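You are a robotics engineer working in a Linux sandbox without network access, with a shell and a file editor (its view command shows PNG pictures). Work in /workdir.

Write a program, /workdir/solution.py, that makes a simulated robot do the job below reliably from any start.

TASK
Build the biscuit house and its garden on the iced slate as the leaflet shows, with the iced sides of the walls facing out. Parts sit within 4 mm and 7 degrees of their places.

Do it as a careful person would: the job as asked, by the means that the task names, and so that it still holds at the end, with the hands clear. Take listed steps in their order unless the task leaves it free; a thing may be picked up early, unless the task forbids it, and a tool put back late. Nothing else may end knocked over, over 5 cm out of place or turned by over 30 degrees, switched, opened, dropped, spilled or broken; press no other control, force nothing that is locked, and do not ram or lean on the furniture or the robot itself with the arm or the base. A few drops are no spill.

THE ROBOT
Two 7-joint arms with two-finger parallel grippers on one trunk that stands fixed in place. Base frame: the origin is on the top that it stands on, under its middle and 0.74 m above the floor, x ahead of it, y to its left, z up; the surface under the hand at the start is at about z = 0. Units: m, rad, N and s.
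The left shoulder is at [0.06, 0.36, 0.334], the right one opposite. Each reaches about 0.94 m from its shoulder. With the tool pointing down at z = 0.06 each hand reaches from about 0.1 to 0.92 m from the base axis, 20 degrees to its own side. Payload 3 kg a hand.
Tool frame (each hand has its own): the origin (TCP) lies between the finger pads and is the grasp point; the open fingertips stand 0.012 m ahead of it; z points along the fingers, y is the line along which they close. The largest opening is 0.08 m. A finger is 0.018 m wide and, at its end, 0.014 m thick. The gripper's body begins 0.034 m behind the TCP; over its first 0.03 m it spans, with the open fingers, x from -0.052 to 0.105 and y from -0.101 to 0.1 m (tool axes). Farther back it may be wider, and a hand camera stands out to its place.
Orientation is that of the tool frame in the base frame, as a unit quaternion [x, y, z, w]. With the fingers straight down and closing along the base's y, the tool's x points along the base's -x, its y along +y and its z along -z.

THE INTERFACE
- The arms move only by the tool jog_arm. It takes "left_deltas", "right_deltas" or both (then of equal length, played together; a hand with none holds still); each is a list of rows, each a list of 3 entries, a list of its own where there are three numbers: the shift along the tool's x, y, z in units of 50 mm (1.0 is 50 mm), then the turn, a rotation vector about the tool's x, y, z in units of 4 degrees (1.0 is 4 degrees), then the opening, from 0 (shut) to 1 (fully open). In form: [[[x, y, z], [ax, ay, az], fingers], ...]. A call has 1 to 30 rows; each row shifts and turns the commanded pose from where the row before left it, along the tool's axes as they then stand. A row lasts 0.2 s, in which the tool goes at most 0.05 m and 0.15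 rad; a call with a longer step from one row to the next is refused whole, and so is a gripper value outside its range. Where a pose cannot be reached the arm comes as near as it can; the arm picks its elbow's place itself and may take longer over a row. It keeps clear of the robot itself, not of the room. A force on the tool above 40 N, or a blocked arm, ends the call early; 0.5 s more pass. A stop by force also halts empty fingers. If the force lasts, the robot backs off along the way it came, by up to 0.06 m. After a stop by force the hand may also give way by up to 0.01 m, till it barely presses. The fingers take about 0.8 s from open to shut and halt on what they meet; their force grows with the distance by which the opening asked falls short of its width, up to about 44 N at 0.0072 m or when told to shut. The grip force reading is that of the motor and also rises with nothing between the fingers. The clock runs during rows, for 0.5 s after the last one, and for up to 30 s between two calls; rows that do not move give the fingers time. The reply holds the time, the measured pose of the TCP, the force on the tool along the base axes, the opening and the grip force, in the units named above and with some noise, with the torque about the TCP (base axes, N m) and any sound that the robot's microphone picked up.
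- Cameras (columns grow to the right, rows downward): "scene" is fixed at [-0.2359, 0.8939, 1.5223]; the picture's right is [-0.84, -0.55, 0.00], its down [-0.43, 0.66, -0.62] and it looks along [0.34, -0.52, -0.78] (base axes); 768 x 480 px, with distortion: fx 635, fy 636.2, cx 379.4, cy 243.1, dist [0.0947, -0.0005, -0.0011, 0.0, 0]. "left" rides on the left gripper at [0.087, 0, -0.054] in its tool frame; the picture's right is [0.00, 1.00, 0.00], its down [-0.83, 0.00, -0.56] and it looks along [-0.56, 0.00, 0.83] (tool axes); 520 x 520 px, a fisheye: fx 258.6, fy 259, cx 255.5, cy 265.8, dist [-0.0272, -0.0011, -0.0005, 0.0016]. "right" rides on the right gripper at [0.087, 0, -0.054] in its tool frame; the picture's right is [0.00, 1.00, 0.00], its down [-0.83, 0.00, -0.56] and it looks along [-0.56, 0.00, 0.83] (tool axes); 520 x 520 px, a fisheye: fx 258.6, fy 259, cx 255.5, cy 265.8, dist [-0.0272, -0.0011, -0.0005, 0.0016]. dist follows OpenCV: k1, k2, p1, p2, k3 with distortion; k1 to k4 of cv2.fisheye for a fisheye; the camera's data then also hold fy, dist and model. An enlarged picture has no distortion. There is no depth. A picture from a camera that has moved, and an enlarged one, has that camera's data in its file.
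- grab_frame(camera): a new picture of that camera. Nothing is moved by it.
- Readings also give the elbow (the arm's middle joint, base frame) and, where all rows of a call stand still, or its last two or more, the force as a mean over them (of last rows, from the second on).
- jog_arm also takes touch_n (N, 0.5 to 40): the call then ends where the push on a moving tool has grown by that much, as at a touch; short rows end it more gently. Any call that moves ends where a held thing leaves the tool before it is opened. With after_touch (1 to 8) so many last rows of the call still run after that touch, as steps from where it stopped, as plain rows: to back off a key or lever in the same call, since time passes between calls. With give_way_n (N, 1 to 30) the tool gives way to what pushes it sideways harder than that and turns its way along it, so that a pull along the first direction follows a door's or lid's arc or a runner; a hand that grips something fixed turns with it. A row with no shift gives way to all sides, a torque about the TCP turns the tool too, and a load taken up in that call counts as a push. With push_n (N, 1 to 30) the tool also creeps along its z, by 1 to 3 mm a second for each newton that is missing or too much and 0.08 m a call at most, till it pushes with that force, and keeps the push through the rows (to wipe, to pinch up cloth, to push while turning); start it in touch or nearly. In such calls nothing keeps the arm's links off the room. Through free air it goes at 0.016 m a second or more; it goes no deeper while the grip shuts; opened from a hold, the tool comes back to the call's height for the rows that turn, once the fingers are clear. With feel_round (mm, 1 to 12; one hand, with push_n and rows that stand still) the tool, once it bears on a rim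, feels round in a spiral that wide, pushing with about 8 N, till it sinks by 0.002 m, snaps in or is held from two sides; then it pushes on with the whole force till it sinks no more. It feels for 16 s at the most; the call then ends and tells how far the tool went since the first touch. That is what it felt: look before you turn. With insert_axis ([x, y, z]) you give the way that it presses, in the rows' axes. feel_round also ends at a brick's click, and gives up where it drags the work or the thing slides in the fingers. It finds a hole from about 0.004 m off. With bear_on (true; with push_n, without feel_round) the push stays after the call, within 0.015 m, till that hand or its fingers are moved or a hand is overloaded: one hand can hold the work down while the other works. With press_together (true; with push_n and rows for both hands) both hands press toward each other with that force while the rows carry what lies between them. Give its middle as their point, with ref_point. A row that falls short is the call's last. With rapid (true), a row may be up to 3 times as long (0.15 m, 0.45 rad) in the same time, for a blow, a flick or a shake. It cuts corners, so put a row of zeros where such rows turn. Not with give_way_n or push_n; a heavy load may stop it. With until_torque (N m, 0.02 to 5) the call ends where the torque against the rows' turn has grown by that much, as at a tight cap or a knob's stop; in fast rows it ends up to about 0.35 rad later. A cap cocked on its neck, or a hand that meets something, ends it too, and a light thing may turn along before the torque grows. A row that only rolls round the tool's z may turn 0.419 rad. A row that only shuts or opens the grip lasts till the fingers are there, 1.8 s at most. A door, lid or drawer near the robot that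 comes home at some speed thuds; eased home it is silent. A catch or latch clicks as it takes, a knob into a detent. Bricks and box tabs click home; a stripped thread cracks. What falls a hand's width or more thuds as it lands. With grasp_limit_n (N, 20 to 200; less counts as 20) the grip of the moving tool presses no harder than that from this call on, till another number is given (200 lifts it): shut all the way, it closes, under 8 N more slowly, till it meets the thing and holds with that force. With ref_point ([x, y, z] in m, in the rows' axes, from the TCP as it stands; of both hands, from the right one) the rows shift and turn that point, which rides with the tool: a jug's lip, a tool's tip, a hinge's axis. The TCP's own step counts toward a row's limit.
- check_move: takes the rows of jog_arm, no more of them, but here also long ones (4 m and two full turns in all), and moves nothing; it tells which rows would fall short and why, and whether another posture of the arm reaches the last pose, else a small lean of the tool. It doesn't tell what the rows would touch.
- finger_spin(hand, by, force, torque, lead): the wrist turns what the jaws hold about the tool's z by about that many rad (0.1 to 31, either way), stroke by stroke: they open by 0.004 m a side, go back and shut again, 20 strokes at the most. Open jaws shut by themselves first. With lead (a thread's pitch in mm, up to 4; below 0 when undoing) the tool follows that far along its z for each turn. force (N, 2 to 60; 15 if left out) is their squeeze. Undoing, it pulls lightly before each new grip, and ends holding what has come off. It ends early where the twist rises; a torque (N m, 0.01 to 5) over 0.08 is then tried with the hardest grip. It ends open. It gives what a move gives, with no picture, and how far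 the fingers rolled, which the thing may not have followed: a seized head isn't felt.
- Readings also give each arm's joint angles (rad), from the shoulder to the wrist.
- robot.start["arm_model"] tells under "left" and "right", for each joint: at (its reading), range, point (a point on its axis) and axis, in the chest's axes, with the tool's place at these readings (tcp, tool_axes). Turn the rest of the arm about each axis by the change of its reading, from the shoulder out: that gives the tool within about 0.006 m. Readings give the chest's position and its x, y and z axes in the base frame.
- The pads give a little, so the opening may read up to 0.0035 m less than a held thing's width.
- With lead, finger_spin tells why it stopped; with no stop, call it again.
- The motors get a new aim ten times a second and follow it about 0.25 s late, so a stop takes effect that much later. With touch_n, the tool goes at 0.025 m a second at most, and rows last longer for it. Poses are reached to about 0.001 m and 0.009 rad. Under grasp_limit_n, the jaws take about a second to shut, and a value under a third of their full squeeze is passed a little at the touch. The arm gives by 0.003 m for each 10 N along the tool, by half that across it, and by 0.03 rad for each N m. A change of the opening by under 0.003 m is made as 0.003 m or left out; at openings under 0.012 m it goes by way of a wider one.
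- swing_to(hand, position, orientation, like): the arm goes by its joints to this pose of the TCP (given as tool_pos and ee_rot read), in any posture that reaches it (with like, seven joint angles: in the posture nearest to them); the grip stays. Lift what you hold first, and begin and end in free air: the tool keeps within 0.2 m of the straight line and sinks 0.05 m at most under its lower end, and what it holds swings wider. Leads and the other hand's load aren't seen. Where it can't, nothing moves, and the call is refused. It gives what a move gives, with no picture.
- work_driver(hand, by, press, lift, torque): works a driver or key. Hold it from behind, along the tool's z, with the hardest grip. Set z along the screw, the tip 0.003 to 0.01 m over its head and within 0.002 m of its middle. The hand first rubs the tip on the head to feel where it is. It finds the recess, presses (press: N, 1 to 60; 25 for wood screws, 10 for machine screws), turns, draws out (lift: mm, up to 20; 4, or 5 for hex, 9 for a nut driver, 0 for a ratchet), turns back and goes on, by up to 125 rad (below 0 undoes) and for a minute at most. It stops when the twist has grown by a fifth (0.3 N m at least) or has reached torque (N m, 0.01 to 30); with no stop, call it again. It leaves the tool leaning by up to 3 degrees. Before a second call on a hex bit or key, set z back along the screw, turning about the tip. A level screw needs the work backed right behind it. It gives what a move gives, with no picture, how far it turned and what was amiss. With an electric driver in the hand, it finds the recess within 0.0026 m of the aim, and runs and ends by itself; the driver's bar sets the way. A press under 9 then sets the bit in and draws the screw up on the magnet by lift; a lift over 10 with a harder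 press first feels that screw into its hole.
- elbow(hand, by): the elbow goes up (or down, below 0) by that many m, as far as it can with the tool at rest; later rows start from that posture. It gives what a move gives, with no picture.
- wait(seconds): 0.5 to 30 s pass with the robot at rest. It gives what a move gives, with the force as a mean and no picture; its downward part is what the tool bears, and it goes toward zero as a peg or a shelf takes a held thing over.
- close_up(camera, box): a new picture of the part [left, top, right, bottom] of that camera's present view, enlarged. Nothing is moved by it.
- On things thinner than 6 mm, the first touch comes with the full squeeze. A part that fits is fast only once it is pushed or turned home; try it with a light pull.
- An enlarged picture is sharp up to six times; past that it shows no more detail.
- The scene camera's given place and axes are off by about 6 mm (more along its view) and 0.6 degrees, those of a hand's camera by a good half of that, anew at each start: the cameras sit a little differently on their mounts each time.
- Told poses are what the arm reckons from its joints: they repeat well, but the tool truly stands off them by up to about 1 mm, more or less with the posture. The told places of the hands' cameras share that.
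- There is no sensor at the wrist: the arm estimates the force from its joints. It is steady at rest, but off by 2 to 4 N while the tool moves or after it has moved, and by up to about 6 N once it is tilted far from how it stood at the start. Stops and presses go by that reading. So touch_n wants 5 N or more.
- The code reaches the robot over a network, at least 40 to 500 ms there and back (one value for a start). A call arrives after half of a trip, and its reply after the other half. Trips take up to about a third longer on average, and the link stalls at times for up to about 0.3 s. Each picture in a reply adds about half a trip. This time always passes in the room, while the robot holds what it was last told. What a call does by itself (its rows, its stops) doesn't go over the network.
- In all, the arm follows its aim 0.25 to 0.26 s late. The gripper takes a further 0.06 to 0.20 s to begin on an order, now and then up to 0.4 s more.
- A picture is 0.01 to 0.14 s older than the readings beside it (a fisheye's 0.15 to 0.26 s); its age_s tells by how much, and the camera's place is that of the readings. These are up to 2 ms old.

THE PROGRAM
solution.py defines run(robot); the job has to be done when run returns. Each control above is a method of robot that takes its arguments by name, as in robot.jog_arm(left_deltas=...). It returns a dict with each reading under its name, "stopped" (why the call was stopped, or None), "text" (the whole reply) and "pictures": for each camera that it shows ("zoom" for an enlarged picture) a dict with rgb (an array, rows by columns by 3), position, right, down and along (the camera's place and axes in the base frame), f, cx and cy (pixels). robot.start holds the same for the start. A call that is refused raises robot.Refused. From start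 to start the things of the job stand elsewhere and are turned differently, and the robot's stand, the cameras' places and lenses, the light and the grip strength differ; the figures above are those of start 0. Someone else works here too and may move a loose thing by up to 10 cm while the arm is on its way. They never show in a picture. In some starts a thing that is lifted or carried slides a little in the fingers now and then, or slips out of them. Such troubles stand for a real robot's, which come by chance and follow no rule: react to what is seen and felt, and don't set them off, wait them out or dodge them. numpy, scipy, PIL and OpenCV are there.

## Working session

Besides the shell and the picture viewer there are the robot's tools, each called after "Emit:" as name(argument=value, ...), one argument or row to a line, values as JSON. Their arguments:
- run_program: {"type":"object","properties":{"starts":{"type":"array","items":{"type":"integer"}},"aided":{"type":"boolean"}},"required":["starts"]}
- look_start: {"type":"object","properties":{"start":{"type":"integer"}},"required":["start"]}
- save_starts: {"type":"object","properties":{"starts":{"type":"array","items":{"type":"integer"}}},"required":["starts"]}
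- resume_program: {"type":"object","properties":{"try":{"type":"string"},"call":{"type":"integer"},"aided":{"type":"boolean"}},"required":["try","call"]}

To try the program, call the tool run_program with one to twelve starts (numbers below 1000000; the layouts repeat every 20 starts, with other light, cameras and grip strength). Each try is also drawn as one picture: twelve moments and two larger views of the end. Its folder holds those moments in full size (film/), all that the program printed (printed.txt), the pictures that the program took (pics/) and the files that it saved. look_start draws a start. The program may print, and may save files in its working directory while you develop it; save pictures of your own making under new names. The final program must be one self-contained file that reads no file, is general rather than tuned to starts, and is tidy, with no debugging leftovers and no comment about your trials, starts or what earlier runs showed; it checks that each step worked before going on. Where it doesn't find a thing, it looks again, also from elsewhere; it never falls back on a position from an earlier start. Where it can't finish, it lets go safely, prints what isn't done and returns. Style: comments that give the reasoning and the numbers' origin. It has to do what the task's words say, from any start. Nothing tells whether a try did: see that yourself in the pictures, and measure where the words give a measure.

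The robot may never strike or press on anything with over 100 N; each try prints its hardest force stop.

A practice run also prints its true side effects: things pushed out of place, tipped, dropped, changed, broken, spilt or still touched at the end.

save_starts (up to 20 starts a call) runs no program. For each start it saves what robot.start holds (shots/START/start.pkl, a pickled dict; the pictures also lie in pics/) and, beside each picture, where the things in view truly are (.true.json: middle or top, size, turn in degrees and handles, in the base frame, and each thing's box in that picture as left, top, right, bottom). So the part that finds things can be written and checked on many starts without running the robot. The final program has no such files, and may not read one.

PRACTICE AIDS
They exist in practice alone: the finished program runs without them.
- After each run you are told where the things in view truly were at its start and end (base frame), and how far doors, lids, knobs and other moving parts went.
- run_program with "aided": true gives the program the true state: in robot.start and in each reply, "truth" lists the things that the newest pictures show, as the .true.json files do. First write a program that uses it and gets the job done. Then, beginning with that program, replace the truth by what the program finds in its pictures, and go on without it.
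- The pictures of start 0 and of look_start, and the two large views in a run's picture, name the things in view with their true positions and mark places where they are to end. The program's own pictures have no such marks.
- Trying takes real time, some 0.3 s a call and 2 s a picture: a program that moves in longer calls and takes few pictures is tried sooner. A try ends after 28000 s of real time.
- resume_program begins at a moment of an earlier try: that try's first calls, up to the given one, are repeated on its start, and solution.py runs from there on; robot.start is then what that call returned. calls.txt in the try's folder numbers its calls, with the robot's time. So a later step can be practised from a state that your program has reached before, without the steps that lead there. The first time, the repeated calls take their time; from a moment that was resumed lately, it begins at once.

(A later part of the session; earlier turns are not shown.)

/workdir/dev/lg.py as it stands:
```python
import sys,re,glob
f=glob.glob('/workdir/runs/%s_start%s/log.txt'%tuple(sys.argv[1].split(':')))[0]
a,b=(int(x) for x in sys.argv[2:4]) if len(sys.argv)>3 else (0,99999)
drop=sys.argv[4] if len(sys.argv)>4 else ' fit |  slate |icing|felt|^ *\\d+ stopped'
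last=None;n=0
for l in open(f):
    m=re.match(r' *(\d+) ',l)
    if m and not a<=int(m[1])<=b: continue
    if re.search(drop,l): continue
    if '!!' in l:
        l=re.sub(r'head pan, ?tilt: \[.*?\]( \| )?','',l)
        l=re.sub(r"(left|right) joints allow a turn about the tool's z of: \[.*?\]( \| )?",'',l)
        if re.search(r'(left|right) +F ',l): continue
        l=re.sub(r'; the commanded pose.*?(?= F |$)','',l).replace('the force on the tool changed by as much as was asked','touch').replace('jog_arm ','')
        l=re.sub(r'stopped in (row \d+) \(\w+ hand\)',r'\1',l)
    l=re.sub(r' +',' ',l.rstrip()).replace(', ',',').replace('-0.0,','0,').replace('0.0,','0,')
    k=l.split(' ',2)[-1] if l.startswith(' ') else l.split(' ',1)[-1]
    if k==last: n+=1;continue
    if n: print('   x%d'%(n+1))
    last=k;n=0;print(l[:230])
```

Emit:
run_program(
  starts=[163,164,165,166,168,169,170,171,172,177,178,179],
)

```text
start 163: the program ran to its end; ended at 1509 s after 761 calls; force stops 0; side effects: none; picture: runs/052_start163/film.png
truly, at the start (base frame, m): iced slate middle [0.344, 0.045, 0.014], turned -92.0 degrees; door gable middle [0.393, 0.395, 0.054], turned -92.0 degrees; biscuit wall middle [0.388, 0.266, 0.036], turned -92.0 degrees; biscuit roof middle [0.42, -0.165, 0.031], turned -90.0 degrees; biscuit fence middle [0.324, 0.434, 0.026], turned -92.0 degrees; round window gable middle [0.458, 0.393, 0.054], turned -92.0 degrees; biscuit wall middle [0.453, 0.264, 0.036], turned -92.0 degrees; biscuit roof middle [0.42, -0.26, 0.031], turned -90.0 degrees; biscuit fence middle [0.321, 0.354, 0.026], turned -92.0 degrees; wafer roll middle [0.256, 0.393, 0.024], turned -2.0 degrees; sugar snowman middle [0.351, 0.31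, 0.034], turned -4.0 degrees; chocolate stick middle [0.46, -0.345, 0.046], turned -90.0 degrees; large star biscuit middle [0.281, -0.138, 0.016], turned -73.0 degrees; medium star biscuit middle [0.28, -0.293, 0.016], turned -90.0 degrees; small star biscuit middle [0.28, -0.232, 0.016], turned -90.0 degrees; tiny star biscuit middle [0.26, -0.351, 0.016], turned -147.0 degrees
truly, at the end (base frame, m): iced slate middle [0.344, 0.045, 0.014], turned -92.0 degrees; door gable middle [0.322, 0.088, 0.06], turned -92.0 degrees; biscuit roof middle [0.373, 0.125, 0.094], turned 88.0 degrees; biscuit fence middle [0.264, 0.044, 0.032], turned 87.0 degrees; round window gable middle [0.421, 0.083, 0.06], turned 88.0 degrees; biscuit wall middle [0.37, 0.039, 0.042], turned -2.0 degrees; biscuit roof middle [0.37, 0.046, 0.094], turned -92.0 degrees; biscuit fence middle [0.268, 0.136, 0.032], turned 88.0 degrees; wafer roll middle [0.371, 0.085, 0.112], turned -92.0 degrees; sugar snowman middle [0.278, -0.037, 0.04], turned 24.0 degrees; large star biscuit middle [0.37, -0.046, 0.034], turned 27.0 degrees; medium star biscuit middle [0.37, -0.046, 0.045], turned -151.0 degrees; small star biscuit middle [0.37, -0.047, 0.056], turned -149.0 degrees; tiny star biscuit middle [0.371, -0.047, 0.067], turned 148.0 degrees; meringue tip middle [0.372, -0.048, 0.089], turned -115.0 degrees; open biscuit bag middle [0.294, -0.601, 0.121], turned -92.0 degrees

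start 164: the program ran to its end; ended at 1824 s after 1125 calls; force stops 0; side effects: none; picture: runs/052_start164/film.png
truly, at the start (base frame, m): iced slate middle [0.322, 0.051, 0.014], turned -23.0 degrees; door gable middle [0.39, 0.401, 0.054], turned -92.0 degrees; biscuit wall middle [0.387, 0.272, 0.036], turned -92.0 degrees; biscuit roof middle [0.42, -0.165, 0.031], turned -90.0 degrees; biscuit fence middle [0.321, 0.439, 0.026], turned -92.0 degrees; round window gable middle [0.455, 0.399, 0.054], turned -92.0 degrees; biscuit wall middle [0.452, 0.27, 0.036], turned -92.0 degrees; biscuit roof middle [0.42, -0.26, 0.031], turned -90.0 degrees; biscuit fence middle [0.319, 0.359, 0.026], turned -92.0 degrees; wafer roll middle [0.254, 0.397, 0.024], turned -2.0 degrees; sugar snowman middle [0.222, 0.284, 0.034], turned 10.0 degrees; chocolate stick middle [0.46, -0.345, 0.046], turned -90.0 degrees; large star biscuit middle [0.28, -0.16, 0.016], turned -90.0 degrees; medium star biscuit middle [0.28, -0.293, 0.016], turned -90.0 degrees; small star biscuit middle [0.28, -0.232, 0.016], turned -90.0 degrees; tiny star biscuit middle [0.28, -0.35, 0.016], turned -90.0 degrees
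truly, at the end (base frame, m): iced slate middle [0.321, 0.051, 0.014], turned -23.0 degrees; door gable middle [0.274, 0.045, 0.06], turned -23.0 degrees; biscuit roof middle [0.256, 0.106, 0.094], turned 157.0 degrees; biscuit fence middle [0.209, 0.012, 0.032], turned 157.0 degrees; round window gable middle [0.312, 0.138, 0.06], turned 157.0 degrees; biscuit wall middle [0.336, 0.073, 0.042], turned 67.0 degrees; biscuit roof middle [0.329, 0.076, 0.094], turned -23.0 degrees; biscuit fence middle [0.294, -0.024, 0.032], turned 156.0 degrees; wafer roll middle [0.293, 0.092, 0.112], turned 157.0 degrees; sugar snowman middle [0.376, -0.039, 0.04], turned -96.0 degrees; large star biscuit middle [0.415, 0.045, 0.034], turned -142.0 degrees; medium star biscuit middle [0.415, 0.044, 0.045], turned -142.0 degrees; small star biscuit middle [0.415, 0.044, 0.056], turned -143.0 degrees; tiny star biscuit middle [0.416, 0.045, 0.067], turned -145.0 degrees; meringue tip middle [0.414, 0.045, 0.089], turned 161.0 degrees; open biscuit bag middle [0.294, -0.601, 0.121], turned -92.0 degrees
Looking again: the fingers did not get hold of the large star.
Looking again: the fence has shifted in the fingers.
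Looking again: the fence does not go into its place.

start 165: the program ran to its end; ended at 2048 s after 1064 calls; force stops 0; side effects: none; picture: runs/052_start165/film.png
truly, at the start (base frame, m): iced slate middle [0.339, -0.048, 0.014], turned 91.0 degrees; door gable middle [0.395, 0.302, 0.054], turned -90.0 degrees; biscuit wall middle [0.395, 0.173, 0.036], turned -90.0 degrees; biscuit roof middle [0.42, -0.265, 0.031], turned -90.0 degrees; biscuit fence middle [0.325, 0.338, 0.026], turned -90.0 degrees; round window gable middle [0.46, 0.302, 0.054], turned -90.0 degrees; biscuit wall middle [0.46, 0.173, 0.036], turned -90.0 degrees; biscuit roof middle [0.42, -0.36, 0.031], turned -90.0 degrees; biscuit fence middle [0.325, 0.258, 0.026], turned -90.0 degrees; wafer roll middle [0.259, 0.295, 0.024], turned 0.0 degrees; sugar snowman middle [0.243, 0.164, 0.034], turned 28.0 degrees; chocolate stick middle [0.46, -0.445, 0.046], turned -90.0 degrees; large star biscuit middle [0.266, -0.25, 0.016], turned -73.0 degrees; medium star biscuit middle [0.28, -0.393, 0.016], turned -90.0 degrees; small star biscuit middle [0.264, -0.323, 0.016], turned -147.0 degrees; tiny star biscuit middle [0.235, -0.529, 0.006], turned -132.0 degrees
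truly, at the end (base frame, m): iced slate middle [0.339, -0.048, 0.014], turned 91.0 degrees; door gable middle [0.364, -0.089, 0.06], turned 90.0 degrees; biscuit wall middle [0.314, -0.136, 0.042], turned 1.0 degrees; biscuit roof middle [0.314, -0.129, 0.094], turned 91.0 degrees; biscuit fence middle [0.419, -0.042, 0.032], turned -89.0 degrees; round window gable middle [0.264, -0.09, 0.06], turned -90.0 degrees; biscuit wall middle [0.313, -0.043, 0.042], turned -179.0 degrees; biscuit roof middle [0.314, -0.051, 0.094], turned -89.0 degrees; biscuit fence middle [0.42, -0.134, 0.032], turned -90.0 degrees; wafer roll middle [0.313, -0.09, 0.112], turned 91.0 degrees; sugar snowman middle [0.4, 0.038, 0.04], turned 86.0 degrees; large star biscuit middle [0.308, 0.042, 0.034], turned 30.0 degrees; medium star biscuit middle [0.308, 0.042, 0.045], turned -95.0 degrees; small star biscuit middle [0.308, 0.042, 0.056], turned -90.0 degrees; tiny star biscuit middle [0.309, 0.042, 0.067], turned 90.0 degrees; meringue tip middle [0.308, 0.041, 0.089], turned 23.0 degrees
Looking again: the fingers did not get hold of the medium star.
Looking again: the small star does not go into its place.

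start 166: the program ran to its end; ended at 1633 s after 903 calls; force stops 0; side effects: none; picture: runs/052_start166/film.png
truly, at the start (base frame, m): iced slate middle [0.333, 0.065, 0.014], turned -92.0 degrees; door gable middle [0.395, 0.402, 0.054], turned -90.0 degrees; biscuit wall middle [0.395, 0.273, 0.036], turned -90.0 degrees; biscuit roof middle [0.42, -0.165, 0.031], turned -90.0 degrees; biscuit fence middle [0.325, 0.438, 0.026], turned -90.0 degrees; round window gable middle [0.46, 0.402, 0.054], turned -90.0 degrees; biscuit wall middle [0.46, 0.273, 0.036], turned -90.0 degrees; biscuit roof middle [0.42, -0.26, 0.031], turned -90.0 degrees; biscuit fence middle [0.325, 0.358, 0.026], turned -90.0 degrees; wafer roll middle [0.259, 0.395, 0.024], turned 0.0 degrees; sugar snowman middle [0.32, 0.499, 0.024], turned -10.0 degrees; chocolate stick middle [0.46, -0.345, 0.046], turned -90.0 degrees; large star biscuit middle [0.284, -0.123, 0.016], turned 92.0 degrees; medium star biscuit middle [0.28, -0.293, 0.016], turned -90.0 degrees; small star biscuit middle [0.265, -0.231, 0.016], turned 146.0 degrees; tiny star biscuit middle [0.28, -0.35, 0.016], turned -90.0 degrees
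truly, at the end (base frame, m): iced slate middle [0.333, 0.065, 0.014], turned -92.0 degrees; door gable middle [0.309, 0.107, 0.06], turned -92.0 degrees; biscuit roof middle [0.36, 0.145, 0.094], turned 88.0 degrees; biscuit fence middle [0.252, 0.063, 0.032], turned 88.0 degrees; round window gable middle [0.409, 0.104, 0.06], turned 89.0 degrees; biscuit wall middle [0.358, 0.06, 0.042], turned -1.0 degrees; biscuit roof middle [0.358, 0.066, 0.094], turned -92.0 degrees; biscuit fence middle [0.255, 0.155, 0.032], turned 89.0 degrees; wafer roll middle [0.359, 0.106, 0.112], turned -92.0 degrees; sugar snowman middle [0.267, -0.018, 0.04], turned -67.0 degrees; large star biscuit middle [0.36, -0.026, 0.034], turned 88.0 degrees; medium star biscuit middle [0.359, -0.026, 0.045], turned -92.0 degrees; small star biscuit middle [0.36, -0.027, 0.056], turned 89.0 degrees; tiny star biscuit middle [0.36, -0.026, 0.067], turned -150.0 degrees; meringue tip middle [0.36, -0.027, 0.089], turned -65.0 degrees; open biscuit bag middle [0.294, -0.601, 0.121], turned -92.0 degrees
Looking again: the fence slipped out of the fingers.

start 168: the program ran to its end; ended at 1790 s after 979 calls; force stops 0; side effects: none; picture: runs/052_start168/film.png
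truly, at the start (base frame, m): iced slate middle [0.359, 0.054, 0.014], turned -100.0 degrees; door gable middle [0.395, 0.402, 0.054], turned -90.0 degrees; biscuit wall middle [0.395, 0.273, 0.036], turned -90.0 degrees; biscuit roof middle [0.42, -0.165, 0.031], turned -90.0 degrees; biscuit fence middle [0.325, 0.438, 0.026], turned -90.0 degrees; round window gable middle [0.46, 0.402, 0.054], turned -90.0 degrees; biscuit wall middle [0.46, 0.273, 0.036], turned -90.0 degrees; biscuit roof middle [0.42, -0.26, 0.031], turned -90.0 degrees; biscuit fence middle [0.325, 0.358, 0.026], turned -90.0 degrees; wafer roll middle [0.259, 0.395, 0.024], turned 0.0 degrees; sugar snowman middle [0.319, 0.26, 0.034], turned -177.0 degrees; chocolate stick middle [0.46, -0.345, 0.046], turned -90.0 degrees; large star biscuit middle [0.304, -0.154, 0.016], turned 167.0 degrees; medium star biscuit middle [0.212, -0.448, 0.006], turned -43.0 degrees; small star biscuit middle [0.28, -0.232, 0.016], turned -90.0 degrees; tiny star biscuit middle [0.269, -0.347, 0.016], turned -123.0 degrees
truly, at the end (base frame, m): iced slate middle [0.359, 0.054, 0.014], turned -100.0 degrees; door gable middle [0.342, 0.1, 0.06], turned -100.0 degrees; biscuit roof middle [0.398, 0.13, 0.094], turned 80.0 degrees; biscuit fence middle [0.279, 0.064, 0.032], turned 80.0 degrees; round window gable middle [0.441, 0.082, 0.06], turned 80.0 degrees; biscuit wall middle [0.384, 0.045, 0.042], turned -10.0 degrees; biscuit roof middle [0.385, 0.053, 0.094], turned -100.0 degrees; biscuit fence middle [0.296, 0.155, 0.032], turned 80.0 degrees; wafer roll middle [0.391, 0.091, 0.112], turned -100.0 degrees; sugar snowman middle [0.282, -0.019, 0.04], turned 54.0 degrees; large star biscuit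 middle [0.373, -0.04, 0.034], turned 79.0 degrees; medium star biscuit middle [0.372, -0.04, 0.045], turned -161.0 degrees; small star biscuit middle [0.372, -0.039, 0.056], turned -164.0 degrees; tiny star biscuit middle [0.373, -0.039, 0.067], turned -101.0 degrees; meringue tip middle [0.372, -0.039, 0.089], turned -122.0 degrees; open biscuit bag middle [0.294, -0.601, 0.121], turned -92.0 degrees

start 169: the program ran to its end; ended at 1897 s after 1009 calls; force stops 0; side effects: none; picture: runs/052_start169/film.png
truly, at the start (base frame, m): iced slate middle [0.307, 0.062, 0.014], turned 175.0 degrees; door gable middle [0.395, 0.402, 0.054], turned -90.0 degrees; biscuit wall middle [0.395, 0.273, 0.036], turned -90.0 degrees; biscuit roof middle [0.414, -0.147, 0.031], turned -89.0 degrees; biscuit fence middle [0.325, 0.438, 0.026], turned -90.0 degrees; round window gable middle [0.46, 0.402, 0.054], turned -90.0 degrees; biscuit wall middle [0.46, 0.273, 0.036], turned -90.0 degrees; biscuit roof middle [0.416, -0.242, 0.031], turned -89.0 degrees; biscuit fence middle [0.325, 0.358, 0.026], turned -90.0 degrees; wafer roll middle [0.259, 0.395, 0.024], turned 0.0 degrees; sugar snowman middle [0.24, 0.276, 0.034], turned 37.0 degrees; chocolate stick middle [0.457, -0.326, 0.046], turned -89.0 degrees; large star biscuit middle [0.298, -0.151, 0.016], turned 34.0 degrees; medium star biscuit middle [0.276, -0.277, 0.016], turned -89.0 degrees; small star biscuit middle [0.275, -0.216, 0.016], turned -89.0 degrees; tiny star biscuit middle [0.265, -0.44, 0.006], turned 122.0 degrees
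truly, at the end (base frame, m): iced slate middle [0.307, 0.062, 0.014], turned 175.0 degrees; door gable middle [0.351, 0.083, 0.06], turned 175.0 degrees; biscuit roof middle [0.386, 0.029, 0.094], turned -5.0 degrees; biscuit fence middle [0.325, 0.438, 0.026], turned -90.0 degrees; round window gable middle [0.342, -0.018, 0.06], turned -5.0 degrees; biscuit roof middle [0.308, 0.036, 0.094], turned 175.0 degrees; biscuit fence middle [0.325, 0.358, 0.026], turned -90.0 degrees; wafer roll middle [0.347, 0.033, 0.112], turned 175.0 degrees; sugar snowman middle [0.24, 0.276, 0.034], turned 37.0 degrees; chocolate stick middle [0.346, 0.276, 0.014], turned 176.0 degrees; large star biscuit middle [0.298, -0.15, 0.016], turned 34.0 degrees; medium star biscuit middle [0.276, -0.277, 0.016], turned -89.0 degrees; small star biscuit middle [0.275, -0.216, 0.016], turned -89.0 degrees; tiny star biscuit middle [0.265, -0.44, 0.006], turned 122.0 degrees; meringue tip middle [0.293, -0.327, 0.027], turned -158.0 degrees; wall board middle [0.361, 0.35, 0.011], turned -90.0 degrees
Looking again: the wafer roll slipped out of the fingers.
Looking again: the chocolate stick slipped out of the fingers.
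Looking again: the way to the chocolate stick is blocked.
Looking again: the way to the chocolate stick is blocked.
Looking again: the way to the chocolate stick is blocked.
dev cap

start 170: the program ran to its end; ended at 2157 s after 1112 calls; force stops 0; side effects: none; picture: runs/052_start170/film.png
truly, at the start (base frame, m): iced slate middle [0.266, 0.06, 0.014], turned -22.0 degrees; door gable middle [0.395, 0.402, 0.054], turned -90.0 degrees; biscuit wall middle [0.395, 0.273, 0.036], turned -90.0 degrees; biscuit roof middle [0.42, -0.165, 0.031], turned -90.0 degrees; biscuit fence middle [0.325, 0.438, 0.026], turned -90.0 degrees; round window gable middle [0.46, 0.402, 0.054], turned -90.0 degrees; biscuit wall middle [0.46, 0.273, 0.036], turned -90.0 degrees; biscuit roof middle [0.42, -0.26, 0.031], turned -90.0 degrees; biscuit fence middle [0.325, 0.358, 0.026], turned -90.0 degrees; wafer roll middle [0.259, 0.395, 0.024], turned 0.0 degrees; sugar snowman middle [0.35, 0.278, 0.034], turned -5.0 degrees; chocolate stick middle [0.46, -0.345, 0.046], turned -90.0 degrees; large star biscuit middle [0.28, -0.16, 0.016], turned -90.0 degrees; medium star biscuit middle [0.28, -0.293, 0.016], turned -90.0 degrees; small star biscuit middle [0.28, -0.232, 0.016], turned -90.0 degrees; tiny star biscuit middle [0.28, -0.418, 0.006], turned -46.0 degrees
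truly, at the end (base frame, m): iced slate middle [0.266, 0.06, 0.014], turned -22.0 degrees; door gable middle [0.218, 0.053, 0.06], turned -21.0 degrees; biscuit roof middle [0.273, 0.085, 0.094], turned -22.0 degrees; biscuit fence middle [0.154, 0.018, 0.032], turned 158.0 degrees; round window gable middle [0.255, 0.146, 0.06], turned 159.0 degrees; biscuit roof middle [0.2, 0.115, 0.094], turned 158.0 degrees; biscuit fence middle [0.241, -0.016, 0.032], turned 159.0 degrees; wafer roll middle [0.236, 0.1, 0.112], turned 158.0 degrees; sugar snowman middle [0.322, -0.029, 0.04], turned -109.0 degrees; large star biscuit middle [0.36, 0.055, 0.034], turned 158.0 degrees; medium star biscuit middle [0.36, 0.054, 0.045], turned -141.0 degrees; small star biscuit middle [0.361, 0.054, 0.056], turned -141.0 degrees; tiny star biscuit middle [0.361, 0.056, 0.067], turned -81.0 degrees; meringue tip middle [0.36, 0.055, 0.089], turned 158.0 degrees; open biscuit bag middle [0.294, -0.601, 0.121], turned -92.0 degrees; bag sealer power button middle [0.525, -0.605, 0.14], slid to -0.0 (shut 0.0, open 0.004)
truly, parts that move: bag sealer power button slides from 0 (shut) to 4 (open) mm: -0 at the start, -0 to -0 on the way, -0 at the end
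Looking again: the fence has shifted in the fingers.
Looking again: the fence slipped out of the fingers.

start 171: the program ran to its end; ended at 2448 s after 1177 calls; force stops 0; side effects: none; picture: runs/052_start171/film.png
truly, at the start (base frame, m): iced slate middle [0.282, -0.049, 0.014], turned 145.0 degrees; door gable middle [0.395, 0.302, 0.054], turned -90.0 degrees; biscuit wall middle [0.395, 0.173, 0.036], turned -90.0 degrees; biscuit roof middle [0.42, -0.265, 0.031], turned -90.0 degrees; biscuit fence middle [0.325, 0.338, 0.026], turned -90.0 degrees; round window gable middle [0.46, 0.302, 0.054], turned -90.0 degrees; biscuit wall middle [0.46, 0.173, 0.036], turned -90.0 degrees; biscuit roof middle [0.42, -0.36, 0.031], turned -90.0 degrees; biscuit fence middle [0.325, 0.258, 0.026], turned -90.0 degrees; wafer roll middle [0.259, 0.295, 0.024], turned 0.0 degrees; sugar snowman middle [0.196, 0.194, 0.024], turned -134.0 degrees; chocolate stick middle [0.46, -0.445, 0.046], turned -90.0 degrees; large star biscuit middle [0.252, -0.259, 0.016], turned -5.0 degrees; medium star biscuit middle [0.266, -0.463, 0.016], turned -103.0 degrees; small star biscuit middle [0.28, -0.332, 0.016], turned -90.0 degrees; tiny star biscuit middle [0.272, -0.532, 0.006], turned -6.0 degrees
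truly, at the end (base frame, m): iced slate middle [0.282, -0.049, 0.014], turned 145.0 degrees; door gable middle [0.33, -0.054, 0.06], turned 145.0 degrees; biscuit wall middle [0.339, -0.122, 0.042], turned 55.0 degrees; biscuit roof middle [0.27, -0.071, 0.094], turned 145.0 degrees; biscuit fence middle [0.325, 0.338, 0.026], turned -90.0 degrees; round window gable middle [0.272, -0.136, 0.06], turned -35.0 degrees; biscuit wall middle [0.266, -0.071, 0.042], turned -125.0 degrees; biscuit roof middle [0.333, -0.117, 0.094], turned 145.0 degrees; biscuit fence middle [0.325, 0.258, 0.026], turned -90.0 degrees; wafer roll middle [0.223, -0.045, 0.028], turned 110.0 degrees; sugar snowman middle [0.196, 0.194, 0.024], turned -134.0 degrees; chocolate stick middle [0.192, -0.022, 0.052], turned -103.0 degrees; large star biscuit middle [0.192, -0.022, 0.034], turned 96.0 degrees; medium star biscuit middle [0.192, -0.022, 0.045], turned 38.0 degrees; small star biscuit middle [0.192, -0.021, 0.056], turned 144.0 degrees; tiny star biscuit middle [0.191, -0.022, 0.067], turned 23.0 degrees
Looking again: the medium star has shifted in the fingers.
Looking again: the medium star has shifted in the fingers.
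Looking again: the medium star has shifted in the fingers.
Looking again: the medium star has shifted in the fingers.
Looking again: no grasp suits the wafer roll.
dev cap

start 172: the program ran to its end; ended at 1494 s after 725 calls; force stops 0; side effects: none; picture: runs/052_start172/film.png
truly, at the start (base frame, m): iced slate middle [0.266, -0.045, 0.014], turned 178.0 degrees; door gable middle [0.388, 0.282, 0.054], turned -89.0 degrees; biscuit wall middle [0.389, 0.153, 0.036], turned -89.0 degrees; biscuit roof middle [0.42, -0.265, 0.031], turned -90.0 degrees; biscuit fence middle [0.317, 0.317, 0.026], turned -89.0 degrees; round window gable middle [0.453, 0.283, 0.054], turned -89.0 degrees; biscuit wall middle [0.454, 0.154, 0.036], turned -89.0 degrees; biscuit roof middle [0.42, -0.36, 0.031], turned -90.0 degrees; biscuit fence middle [0.318, 0.237, 0.026], turned -89.0 degrees; wafer roll middle [0.251, 0.273, 0.024], turned 1.0 degrees; sugar snowman middle [0.293, 0.185, 0.034], turned 94.0 degrees; chocolate stick middle [0.46, -0.445, 0.046], turned -90.0 degrees; large star biscuit middle [0.273, -0.222, 0.016], turned -102.0 degrees; medium star biscuit middle [0.261, -0.525, 0.006], turned -179.0 degrees; small star biscuit middle [0.28, -0.332, 0.016], turned -90.0 degrees; tiny star biscuit middle [0.28, -0.45, 0.016], turned -90.0 degrees
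truly, at the end (base frame, m): iced slate middle [0.266, -0.045, 0.014], turned 178.0 degrees; door gable middle [0.309, -0.023, 0.06], turned 178.0 degrees; biscuit wall middle [0.354, -0.074, 0.042], turned 88.0 degrees; biscuit roof middle [0.42, -0.265, 0.031], turned -90.0 degrees; biscuit fence middle [0.317, 0.317, 0.026], turned -89.0 degrees; round window gable middle [0.307, -0.122, 0.056], turned -2.0 degrees; biscuit wall middle [0.261, -0.071, 0.042], turned -92.0 degrees; biscuit roof middle [0.414, -0.355, 0.031], turned -92.0 degrees; biscuit fence middle [0.318, 0.237, 0.026], turned -89.0 degrees; wafer roll middle [0.251, 0.273, 0.024], turned 1.0 degrees; sugar snowman middle [0.268, 0.139, 0.034], turned 121.0 degrees; chocolate stick middle [0.46, -0.445, 0.046], turned -90.0 degrees; large star biscuit middle [0.273, -0.222, 0.016], turned -102.0 degrees; medium star biscuit middle [0.261, -0.525, 0.006], turned -179.0 degrees; small star biscuit middle [0.28, -0.332, 0.016], turned -90.0 degrees; tiny star biscuit middle [0.28, -0.45, 0.016], turned -90.0 degrees
Looking again: the round window gable slipped out of the fingers.
Looking again: the round window gable is no longer where it was seen.
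Looking again: the round window gable slipped out of the fingers.
Looking again: the round window gable is no longer where it was seen.
Looking again: the roof slipped out of the fingers.
dev cap

start 177: the program ran to its end; ended at 2012 s after 1090 calls; force stops 0; side effects: none; picture: runs/052_start177/film.png
truly, at the start (base frame, m): iced slate middle [0.281, -0.042, 0.014], turned -168.0 degrees; door gable middle [0.345, 0.302, 0.054], turned -90.0 degrees; biscuit wall middle [0.345, 0.173, 0.036], turned -90.0 degrees; biscuit roof middle [0.37, -0.265, 0.031], turned -90.0 degrees; biscuit fence middle [0.275, 0.338, 0.026], turned -90.0 degrees; round window gable middle [0.41, 0.302, 0.054], turned -90.0 degrees; biscuit wall middle [0.41, 0.173, 0.036], turned -90.0 degrees; biscuit roof middle [0.37, -0.36, 0.031], turned -90.0 degrees; biscuit fence middle [0.275, 0.258, 0.026], turned -90.0 degrees; wafer roll middle [0.209, 0.295, 0.024], turned 0.0 degrees; sugar snowman middle [0.153, 0.225, 0.024], turned 91.0 degrees; chocolate stick middle [0.41, -0.445, 0.046], turned -90.0 degrees; large star biscuit middle [0.233, -0.23, 0.016], turned -113.0 degrees; medium star biscuit middle [0.23, -0.393, 0.016], turned -90.0 degrees; small star biscuit middle [0.23, -0.332, 0.016], turned -90.0 degrees; meringue tip middle [0.272, -0.45, 0.027], turned 115.0 degrees
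truly, at the end (base frame, m): iced slate middle [0.281, -0.042, 0.014], turned -168.0 degrees; door gable middle [0.318, -0.009, 0.06], turned -168.0 degrees; biscuit roof middle [0.366, -0.05, 0.094], turned 12.0 degrees; biscuit fence middle [0.261, 0.036, 0.032], turned 12.0 degrees; round window gable middle [0.338, -0.107, 0.06], turned 12.0 degrees; biscuit wall middle [0.281, -0.068, 0.042], turned -78.0 degrees; biscuit roof middle [0.289, -0.067, 0.094], turned -168.0 degrees; biscuit fence middle [0.35, 0.055, 0.032], turned 12.0 degrees; wafer roll middle [0.328, -0.059, 0.112], turned 12.0 degrees; sugar snowman middle [0.186, 0.001, 0.04], turned -108.0 degrees; chocolate stick middle [0.2, -0.09, 0.052], turned -41.0 degrees; large star biscuit middle [0.199, -0.089, 0.034], turned -47.0 degrees; medium star biscuit middle [0.2, -0.089, 0.045], turned 12.0 degrees; small star biscuit middle [0.2, -0.09, 0.056], turned 12.0 degrees; tiny star biscuit middle [0.2, -0.09, 0.067], turned 72.0 degrees; meringue tip middle [0.2, -0.09, 0.089], turned 168.0 degrees

start 178: the program ran to its end; ended at 1479 s after 829 calls; force stops 0; side effects: none; picture: runs/052_start178/film.png
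truly, at the start (base frame, m): iced slate middle [0.344, 0.052, 0.014], turned -100.0 degrees; door gable middle [0.395, 0.402, 0.054], turned -90.0 degrees; biscuit wall middle [0.395, 0.273, 0.036], turned -90.0 degrees; biscuit roof middle [0.42, -0.165, 0.031], turned -90.0 degrees; biscuit fence middle [0.325, 0.438, 0.026], turned -90.0 degrees; round window gable middle [0.46, 0.402, 0.054], turned -90.0 degrees; biscuit wall middle [0.46, 0.273, 0.036], turned -90.0 degrees; biscuit roof middle [0.42, -0.26, 0.031], turned -90.0 degrees; biscuit fence middle [0.325, 0.358, 0.026], turned -90.0 degrees; wafer roll middle [0.259, 0.395, 0.024], turned 0.0 degrees; sugar snowman middle [0.312, 0.25, 0.034], turned -124.0 degrees; chocolate stick middle [0.46, -0.345, 0.046], turned -90.0 degrees; large star biscuit middle [0.28, -0.16, 0.016], turned -90.0 degrees; medium star biscuit middle [0.268, -0.429, 0.006], turned 97.0 degrees; small star biscuit middle [0.28, -0.232, 0.016], turned -90.0 degrees; tiny star biscuit middle [0.261, -0.353, 0.016], turned 135.0 degrees
truly, at the end (base frame, m): iced slate middle [0.344, 0.052, 0.014], turned -100.0 degrees; door gable middle [0.327, 0.097, 0.06], turned -100.0 degrees; biscuit roof middle [0.384, 0.127, 0.094], turned 80.0 degrees; biscuit fence middle [0.265, 0.063, 0.032], turned 79.0 degrees; round window gable middle [0.427, 0.079, 0.06], turned 80.0 degrees; biscuit wall middle [0.367, 0.042, 0.042], turned -10.0 degrees; biscuit roof middle [0.37, 0.05, 0.094], turned -100.0 degrees; biscuit fence middle [0.282, 0.153, 0.032], turned 80.0 degrees; wafer roll middle [0.377, 0.089, 0.112], turned -100.0 degrees; sugar snowman middle [0.267, -0.021, 0.04], turned 141.0 degrees; large star biscuit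 middle [0.357, -0.042, 0.034], turned -162.0 degrees; medium star biscuit middle [0.357, -0.042, 0.045], turned -101.0 degrees; small star biscuit middle [0.356, -0.042, 0.056], turned -159.0 degrees; tiny star biscuit middle [0.357, -0.042, 0.067], turned 79.0 degrees; meringue tip middle [0.358, -0.041, 0.089], turned 58.0 degrees; open biscuit bag middle [0.294, -0.601, 0.121], turned -92.0 degrees

start 179: the program ran to its end; ended at 1630 s after 940 calls; force stops 0; side effects: none; picture: runs/052_start179/film.png
truly, at the start (base frame, m): iced slate middle [0.336, 0.063, 0.014], turned 9.0 degrees; door gable middle [0.392, 0.386, 0.054], turned -91.0 degrees; biscuit wall middle [0.391, 0.257, 0.036], turned -91.0 degrees; biscuit roof middle [0.412, -0.153, 0.031], turned -93.0 degrees; biscuit fence middle [0.323, 0.423, 0.026], turned -91.0 degrees; round window gable middle [0.457, 0.385, 0.054], turned -91.0 degrees; biscuit wall middle [0.456, 0.256, 0.036], turned -91.0 degrees; biscuit roof middle [0.408, -0.248, 0.031], turned -93.0 degrees; biscuit fence middle [0.322, 0.343, 0.026], turned -91.0 degrees; wafer roll middle [0.256, 0.381, 0.024], turned -1.0 degrees; sugar snowman middle [0.316, 0.509, 0.024], turned 169.0 degrees; chocolate stick middle [0.444, -0.334, 0.046], turned -93.0 degrees; large star biscuit middle [0.454, -0.393, 0.011], turned -13.0 degrees; medium star biscuit middle [0.276, -0.427, 0.006], turned -47.0 degrees; small star biscuit middle [0.269, -0.213, 0.016], turned -93.0 degrees; tiny star biscuit middle [0.264, -0.331, 0.016], turned -93.0 degrees
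truly, at the end (base frame, m): iced slate middle [0.336, 0.063, 0.014], turned 9.0 degrees; door gable middle [0.299, 0.033, 0.06], turned 9.0 degrees; biscuit wall middle [0.245, 0.075, 0.042], turned -81.0 degrees; biscuit roof middle [0.252, 0.076, 0.094], turned 9.0 degrees; biscuit fence middle [0.353, -0.015, 0.032], turned -171.0 degrees; round window gable middle [0.284, 0.131, 0.06], turned -171.0 degrees; biscuit roof middle [0.33, 0.088, 0.094], turned 9.0 degrees; biscuit fence middle [0.261, -0.029, 0.032], turned -172.0 degrees; wafer roll middle [0.291, 0.082, 0.112], turned -171.0 degrees; sugar snowman middle [0.429, 0.015, 0.04], turned 149.0 degrees; large star biscuit middle [0.421, 0.105, 0.034], turned -112.0 degrees; medium star biscuit middle [0.42, 0.106, 0.045], turned -112.0 degrees; small star biscuit middle [0.42, 0.106, 0.056], turned 9.0 degrees; tiny star biscuit middle [0.42, 0.105, 0.067], turned -51.0 degrees; meringue tip middle [0.42, 0.106, 0.089], turned -167.0 degrees; open biscuit bag middle [0.294, -0.601, 0.121], turned -92.0 degrees
Looking again: the large star has shifted in the fingers.
Looking again: the large star has shifted in the fingers.
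```

```bash
cd /workdir; python dev/lg.py 052:171 0 100000 'pinch|slate|exact|fallen|loose|watcher|icing|fit |remeasure (door|round|roof)|JUDGE' | cut -c1-190 | awk '$1>=440' | head -110
```

```text
 443 held [(329,0.96),(76,0.97),(79,1.0)] [0,-0.5,-0.2,0.2,0,0.1,-0.1,0.4,0.2,-0.1,-0.7,-0.5,-4.5,-1.9]
 447 held [(301,0.96),(74,0.99),(50,1.0)] [-0.8,-0.1,0.1,0.2,0.2,0.1,-0.7,0,0.4,-0.1,0.1,0.4,-3.9,-0.6]
 447 stick 0.99 [ 1. 1.1 66. ]
 455 held [(289,0.86),(65,1.0),(41,0.88)] [-0.6,-0.3,0.2,0,0.2,0.1,-0.2,-0.2,-0.1,0,0.6,-0.2,-3.9,0.6]
 455 seated large star [-0.3 0.5 -0.0 0.5 -0.5 0.4]
 460 stick 0.83 [ 0.3 -0. 64.7]
 460 remeasure large star 0.98 [-0.2 0.8 -1.3 -0.5 0.1 1.2]
 460 == FILL medium star clock 896.5 real 1109
 460 PLAN medium star right 2.39 [2.2 -0.0 17.0 -0.0 -140.0 -0.0]
 463 confirm medium star 0.83 1.0 [-1.0 0.0 0.1 -0.2 -0.0 0.4]
 467 grip 0.036 0.0410875 [-0.1 -0.2 -0.6 -0.0 0.4 -0.1]
 478 held [(156,0.96),(70,0.46),(52,0.94)] [0.1,-1.2,1.0,0,0,0.1,2.3,-0.2,0.4,2.4,0.6,-4.6,-2.5,-0.8]
 482 held [(124,1.0),(70,0.73),(36,0.69)] [0.1,-1.3,0.6,0,-0.1,0,-0.4,0.1,0,0.1,0.4,-2.1,-4.8,-0.9]
 482 held [(124,1.0),(66,0.86),(32,0.84)] [0,-1.3,0.5,-0.1,-0.1,0,-0.6,-0.1,0,2.2,1.0,-2.2,-4.6,-1.2]
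 482 TROUBLE the medium star has shifted in the fingers
 497 remeasure wafer roll 0.95 [-1.0 -0.2 0.3 -0.1 0.2 -0.4]
 497 stick 0.83 [ 0.7 -0. 64.9]
 497 remeasure large star 0.98 [-0.1 0.8 -1.0 -0.5 -0.1 1.0]
 497 == FILL medium star clock 982.1 real 1234
 508 held [(135,0.93),(65,0.92),(65,0.88)] [-0.2,-1.2,1.1,0,0,0.1,-0.1,-0.6,-0.2,0.6,-2.0,-0.1,-2.4,-4.0]
 508 TROUBLE the medium star has shifted in the fingers
 522 remeasure wafer roll 0.95 [-1.0 -0.0 0.1 -0.0 0.2 -0.4]
 522 stick 0.83 [ 0.6 -0.1 64.9]
 522 remeasure large star 0.98 [-0.2 0.7 -1.0 -0.5 -0.1 1.0]
 522 == FILL medium star clock 1048.5 real 1336
 522 SET DOWN medium star
 570 == FILL medium star clock 1143.7 real 1463
 570 PLAN medium star right 4.4 [2.2 -0.0 17.0 -0.0 -140.0 -0.0]
 573 confirm medium star 0.72 0.88 [-0.8 0.2 -0.5 0.3 -0.2 0.1]
 576 grip 0.035 0.0410875 [-0.2 -0.3 -0.7 -0.2 -0.2 0.0]
 583 held [(153,0.97),(70,0.74),(46,0.87)] [-0.1,-1.3,1.1,0,0,0.2,2.4,-0.6,0.1,2.2,0.8,-6.4,-4.8,-3.0]
 587 held [(121,0.99),(64,0.77),(36,0.69)] [0.2,-1.2,0.7,-0.1,-0.1,0.1,-0.6,0.1,0.3,0.1,0.9,0.3,-5.5,-2.9]
 587 held [(122,0.99),(65,0.82),(35,0.83)] [0.2,-1.2,0.5,-0.1,-0.1,0.1,-1.0,0.5,0.8,1.5,0.8,1.3,-4.8,-2.5]
 587 TROUBLE the medium star has shifted in the fingers
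 602 remeasure wafer roll 0.94 [-0.9 -0.2 0.3 -0.1 0.2 -0.4]
 602 stick 0.82 [ 0.7 -0. 64.9]
 602 remeasure large star 0.98 [-0.1 0.8 -1.0 -0.5 -0.1 1.0]
 602 == FILL medium star clock 1220.5 real 1591
 614 held [(147,0.94),(68,0.87),(64,0.81)] [0,-0.9,0.8,0,0,0.1,0.2,-0.6,-0.5,0.4,-2.7,-1.0,-4.5,-4.1]
 614 TROUBLE the medium star has shifted in the fingers
 628 remeasure wafer roll 0.97 [-1.0 -0.0 0.1 -0.0 0.2 -0.4]
 628 stick 0.84 [ 0.6 -0.1 64.9]
 628 remeasure large star 0.98 [-0.2 0.7 -1.0 -0.4 -0.1 1.0]
 628 == FILL medium star clock 1288.5 real 1692
 628 SET DOWN medium star
 677 == FILL medium star clock 1384.5 real 1800
 677 SHOVE medium star right 0.87 [0.06 0. 0. ] [276.5 -461.2 36.0 0.0 -140.0 0.0] 0.0
 680 confirm medium star 0.58 0.73 [0.4 0.1 -0.0 -0.2 -0.1 0.3]
 682 !! right row 12: touch F [2.5,-0.3,0.3] gap 0.0
 682 stopped right stopped in row 12 (right hand): the force on the tool changed by as much as was asked; the commanded pose now lies on the row's line,as far along as the tool got [ 0.0008 
 682 touch [0.8 -0.1 0.3 0.0 0.0 0.0]
 701 remeasure wafer roll 0.96 [-0.7 0.1 -0.2 -0.1 0.2 -0.4]
 701 stick 0.79 [ 0.6 0.1 64.7]
 701 remeasure large star 0.98 [-0.3 0.7 -1.1 -0.7 0.2 1.0]
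 733 == FILL medium star clock 1515.0 real 1980
 733 PLAN medium star right 2.46 [1.2 -0.0 16.4 -0.0 -160.0 -0.0]
 736 confirm medium star 0.48 0.64 [-1.0 -0.1 -0.2 0.3 0.0 -0.6]
 740 grip 0.0347 0.0410875 [-0.1 -0.4 0.0 0.0 0.0 0.2]
 744 refused it found no way there; nothing moved right [-1.391 -0.421 1.67 2.3 -0.323 1.529 -0.225] [-0.5533 0.9106 1.9854 2.6082 -1.0455 1.5103 -0.4353] [ 0.051 -0.709 -0.197 2.824 -0.147 
 750 held [(306,0.96),(55,1.0),(62,0.87)] [-0.1,-1.2,0.5,0,0.1,0,1.0,-0.6,0,1.4,0,-8.4,-5.9,-2.2]
 754 held [(162,0.96),(57,1.0),(59,0.78)] [0.1,-1.2,0.1,-0.1,0,0,-0.3,0,0.8,0,-0.2,-0.3,-6.1,-0.5]
 754 stick 0.56 [-0.4 0.4 64.7]
 762 held [(122,0.75),(46,0.89),(55,0.76)] [0.1,-1.2,0.5,0,-0.1,0.1,-0.5,0.1,0,0.1,0.2,0.2,-3.6,-0.5]
 762 held [(122,0.75),(45,0.91),(55,0.8)] [0.2,-1.1,0.5,0,-0.1,0.1,-0.9,0.4,0.2,1.3,1.3,0.7,-3.7,-0.3]
 762 seated medium star [0.8 0.5 -0.3 0.2 0.2 -0.2]
 768 stick 0.68 [-0.2 -0.3 64.6]
 768 remeasure medium star 0.81 [-0.4 -1.0 -1.5 0.3 -0.6 -1.2]
 768 == FILL small star clock 1587.0 real 2086
 768 PLAN small star right 2.31 [1.7 0.0 16.9 0.0 -150.0 0.0]
 774 confirm small star 0.83 1.0 [-0.8 -0.1 0.0 -0.0 -0.3 0.4]
 778 grip 0.0292 0.032869999999999996 [0.3 0.4 0.4 0.1 0.2 -0.0]
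 790 held [(194,0.97),(36,1.0),(58,0.86)] [-0.1,-0.7,0.7,-0.1,0,0.1,0.8,0.4,-0.1,0,0.2,-1.2,-2.8,-3.3]
 794 held [(139,0.89),(36,0.92),(34,0.68)] [0.1,-0.7,0.8,0,0,0.1,-0.2,0.1,0.2,0.1,-0.3,0.4,-1.6,-2.1]
 794 held [(139,0.88),(37,0.78),(32,0.75)] [0.1,-0.7,0.8,0,0,0.1,0.1,0.7,0.3,0.6,-0.2,2.2,-1.4,0.2]
 794 stick 0.56 [-0.4 0. 64.9]
 802 held [(117,0.86),(24,0.75),(32,0.69)] [0,-1.0,0.9,-0.1,0,0.1,-0.1,0.1,-0.5,0,-1.1,-1.8,-1.4,-0.7]
 802 held [(119,0.86),(26,0.58),(32,0.88)] [0.1,-1.0,1.0,0,0,0.1,0.7,0.1,-1.1,0.6,4.5,-11.7,-1.6,0.2]
 802 seated small star [0.5 0.9 0.3 1.0 -1.0 1.6]
 808 stick 0.83 [-0.7 0.2 64.4]
 808 remeasure small star 0.79 [-0.3 -0.5 -1.4 -0.1 -0.2 5.4]
 808 == FILL tiny star clock 1670.4 real 2209
 808 SHOVE tiny star right 1.44 [0.058 0.016 0. ] [258.6 -482.5 33.3 31.7 -135.3 1.3] 0.08
 814 confirm tiny star 0.82 0.98 [-1.3 -0.3 -0.0 -0.2 -0.3 0.7]
 816 !! right row 12: touch F [1.5,-0.3,2.4] gap 0.0799
 816 stopped right stopped in row 12 (right hand): the force on the tool changed by as much as was asked; the commanded pose now lies on the row's line,as far along as the tool got [ 0.0008 
 816 touch [0.8 -0.2 -0.7 0.0 0.0 0.0]
 835 remeasure wafer roll 0.95 [-0.8 -0.0 -0.2 -0.1 0.2 -0.3]
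 835 stick 0.94 [-1. -0.2 64.7]
 835 remeasure large star 0.97 [-0.0 0.6 -0.7 -0.5 -0.1 1.0]
 835 remeasure medium star 0.61 [-0.7 -1.7 -0.9 0.3 -0.8 -0.8]
 835 remeasure small star 0.68 [-0.3 -0.9 -1.7 -0.0 -0.1 7.0]
 867 == FILL small star clock 1790.9 real 2338
 867 MEND small star [0.0019 0.1217] ('left',np.float64(2.35),'[-0.3 -0.5 15.4 -151.1 -87.3 -13.2]')
 870 confirm small star 0.39 0.78 [0.2 -0.3 0.1 0.1 0.3 -1.3]
 874 grip 0.0303 0.032869999999999996 [-0.1 0.4 -0.5 -0.1 -0.0 0.0]
 878 held [(207,0.82),(21,0.71),(15,0.73)] [-0.4,-0.8,0.3,0,0.1,0.1,-0.1,0.5,0.1,-0.1,0.5,-2.3,0.3,0.5]
 881 !! left row 2: touch F [-0.4,-0.7,-0.8] gap 0.0303
 881 stopped left stopped in row 2 (left hand): the force on the tool changed by as much as was asked; the commanded pose now lies on the row's line,as far along as the tool got [ 0.0009 0.0
 883 held [(99,0.8),(12,1.0),(18,0.0)] [-0.3,-0.2,0.2,-0.1,0,0.2,-0.3,0,-0.2,0,-0.4,-0.1,0.2,0.8]
 883 held [(99,0.8),(12,1.0),(18,0.0)] [-0.3,-0.2,0.2,-0.1,0,0.2,-0.2,0.1,-0.3,0,-0.8,-0.4,0.1,0.1]
 883 held [(99,0.8),(38,0.68),(27,0.0)] [-0.3,-0.2,0.2,-0.1,0,0.2,1.3,-0.3,-1.3,-0.1,-2.8,-5.6,1.6,0.5]
 884 !! left row 2: touch F [-1.0,0.1,3.1] gap 0.0303
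 884 stopped left stopped in row 2 (left hand): the force on the tool changed by as much as was asked; the commanded pose now lies on the row's line,as far along as the tool got [ 0.0006 0.0
 886 held [(100,0.81),(10,0.83),(18,0.0)] [-0.4,0.1,0.4,-0.1,0,0.2,-0.1,0,-0.1,0,-0.1,-0.4,-0.2,0.2]
 886 held [(100,0.81),(12,1.0),(18,0.0)] [-0.4,0.1,0.4,-0.1,0,0.2,0,0,-0.1,0.1,-0.5,-1.2,0.1,0.1]
 886 held [(100,0.81),(43,0.51),(27,0.0)] [-0.4,0.1,0.4,-0.1,0,0.2,0.9,0.7,-0.3,0.1,1.3,-1.6,1.1,-0.0]
 887 !! left left hand out of reach,approached as far as the arm can: row 10 (row 10: joint 7 at its end (1 is at the shoulder); short by 0.0 m and 0.052 rad) F [0.3,0.1,0.2] gap 0.0303
 889 held [(99,0.82),(12,1.0),(22,0.0)] [-0.9,0.1,0.3,0,0,0.1,0.1,0,0.1,0,0.1,0.1,0.5,-0.1]
 889 held [(99,0.82),(12,1.0),(17,0.0)] [-0.9,0.1,0.3,0,0,0.1,0.3,0.1,0.1,0.1,-0.2,0.2,0.2,0.0]
 889 held [(99,0.82),(32,0.44),(18,0.0)] [-0.9,0.1,0.3,0,0,0.1,-0.3,-0.4,-0.6,0.2,-2.7,3.1,0,0.1]
```

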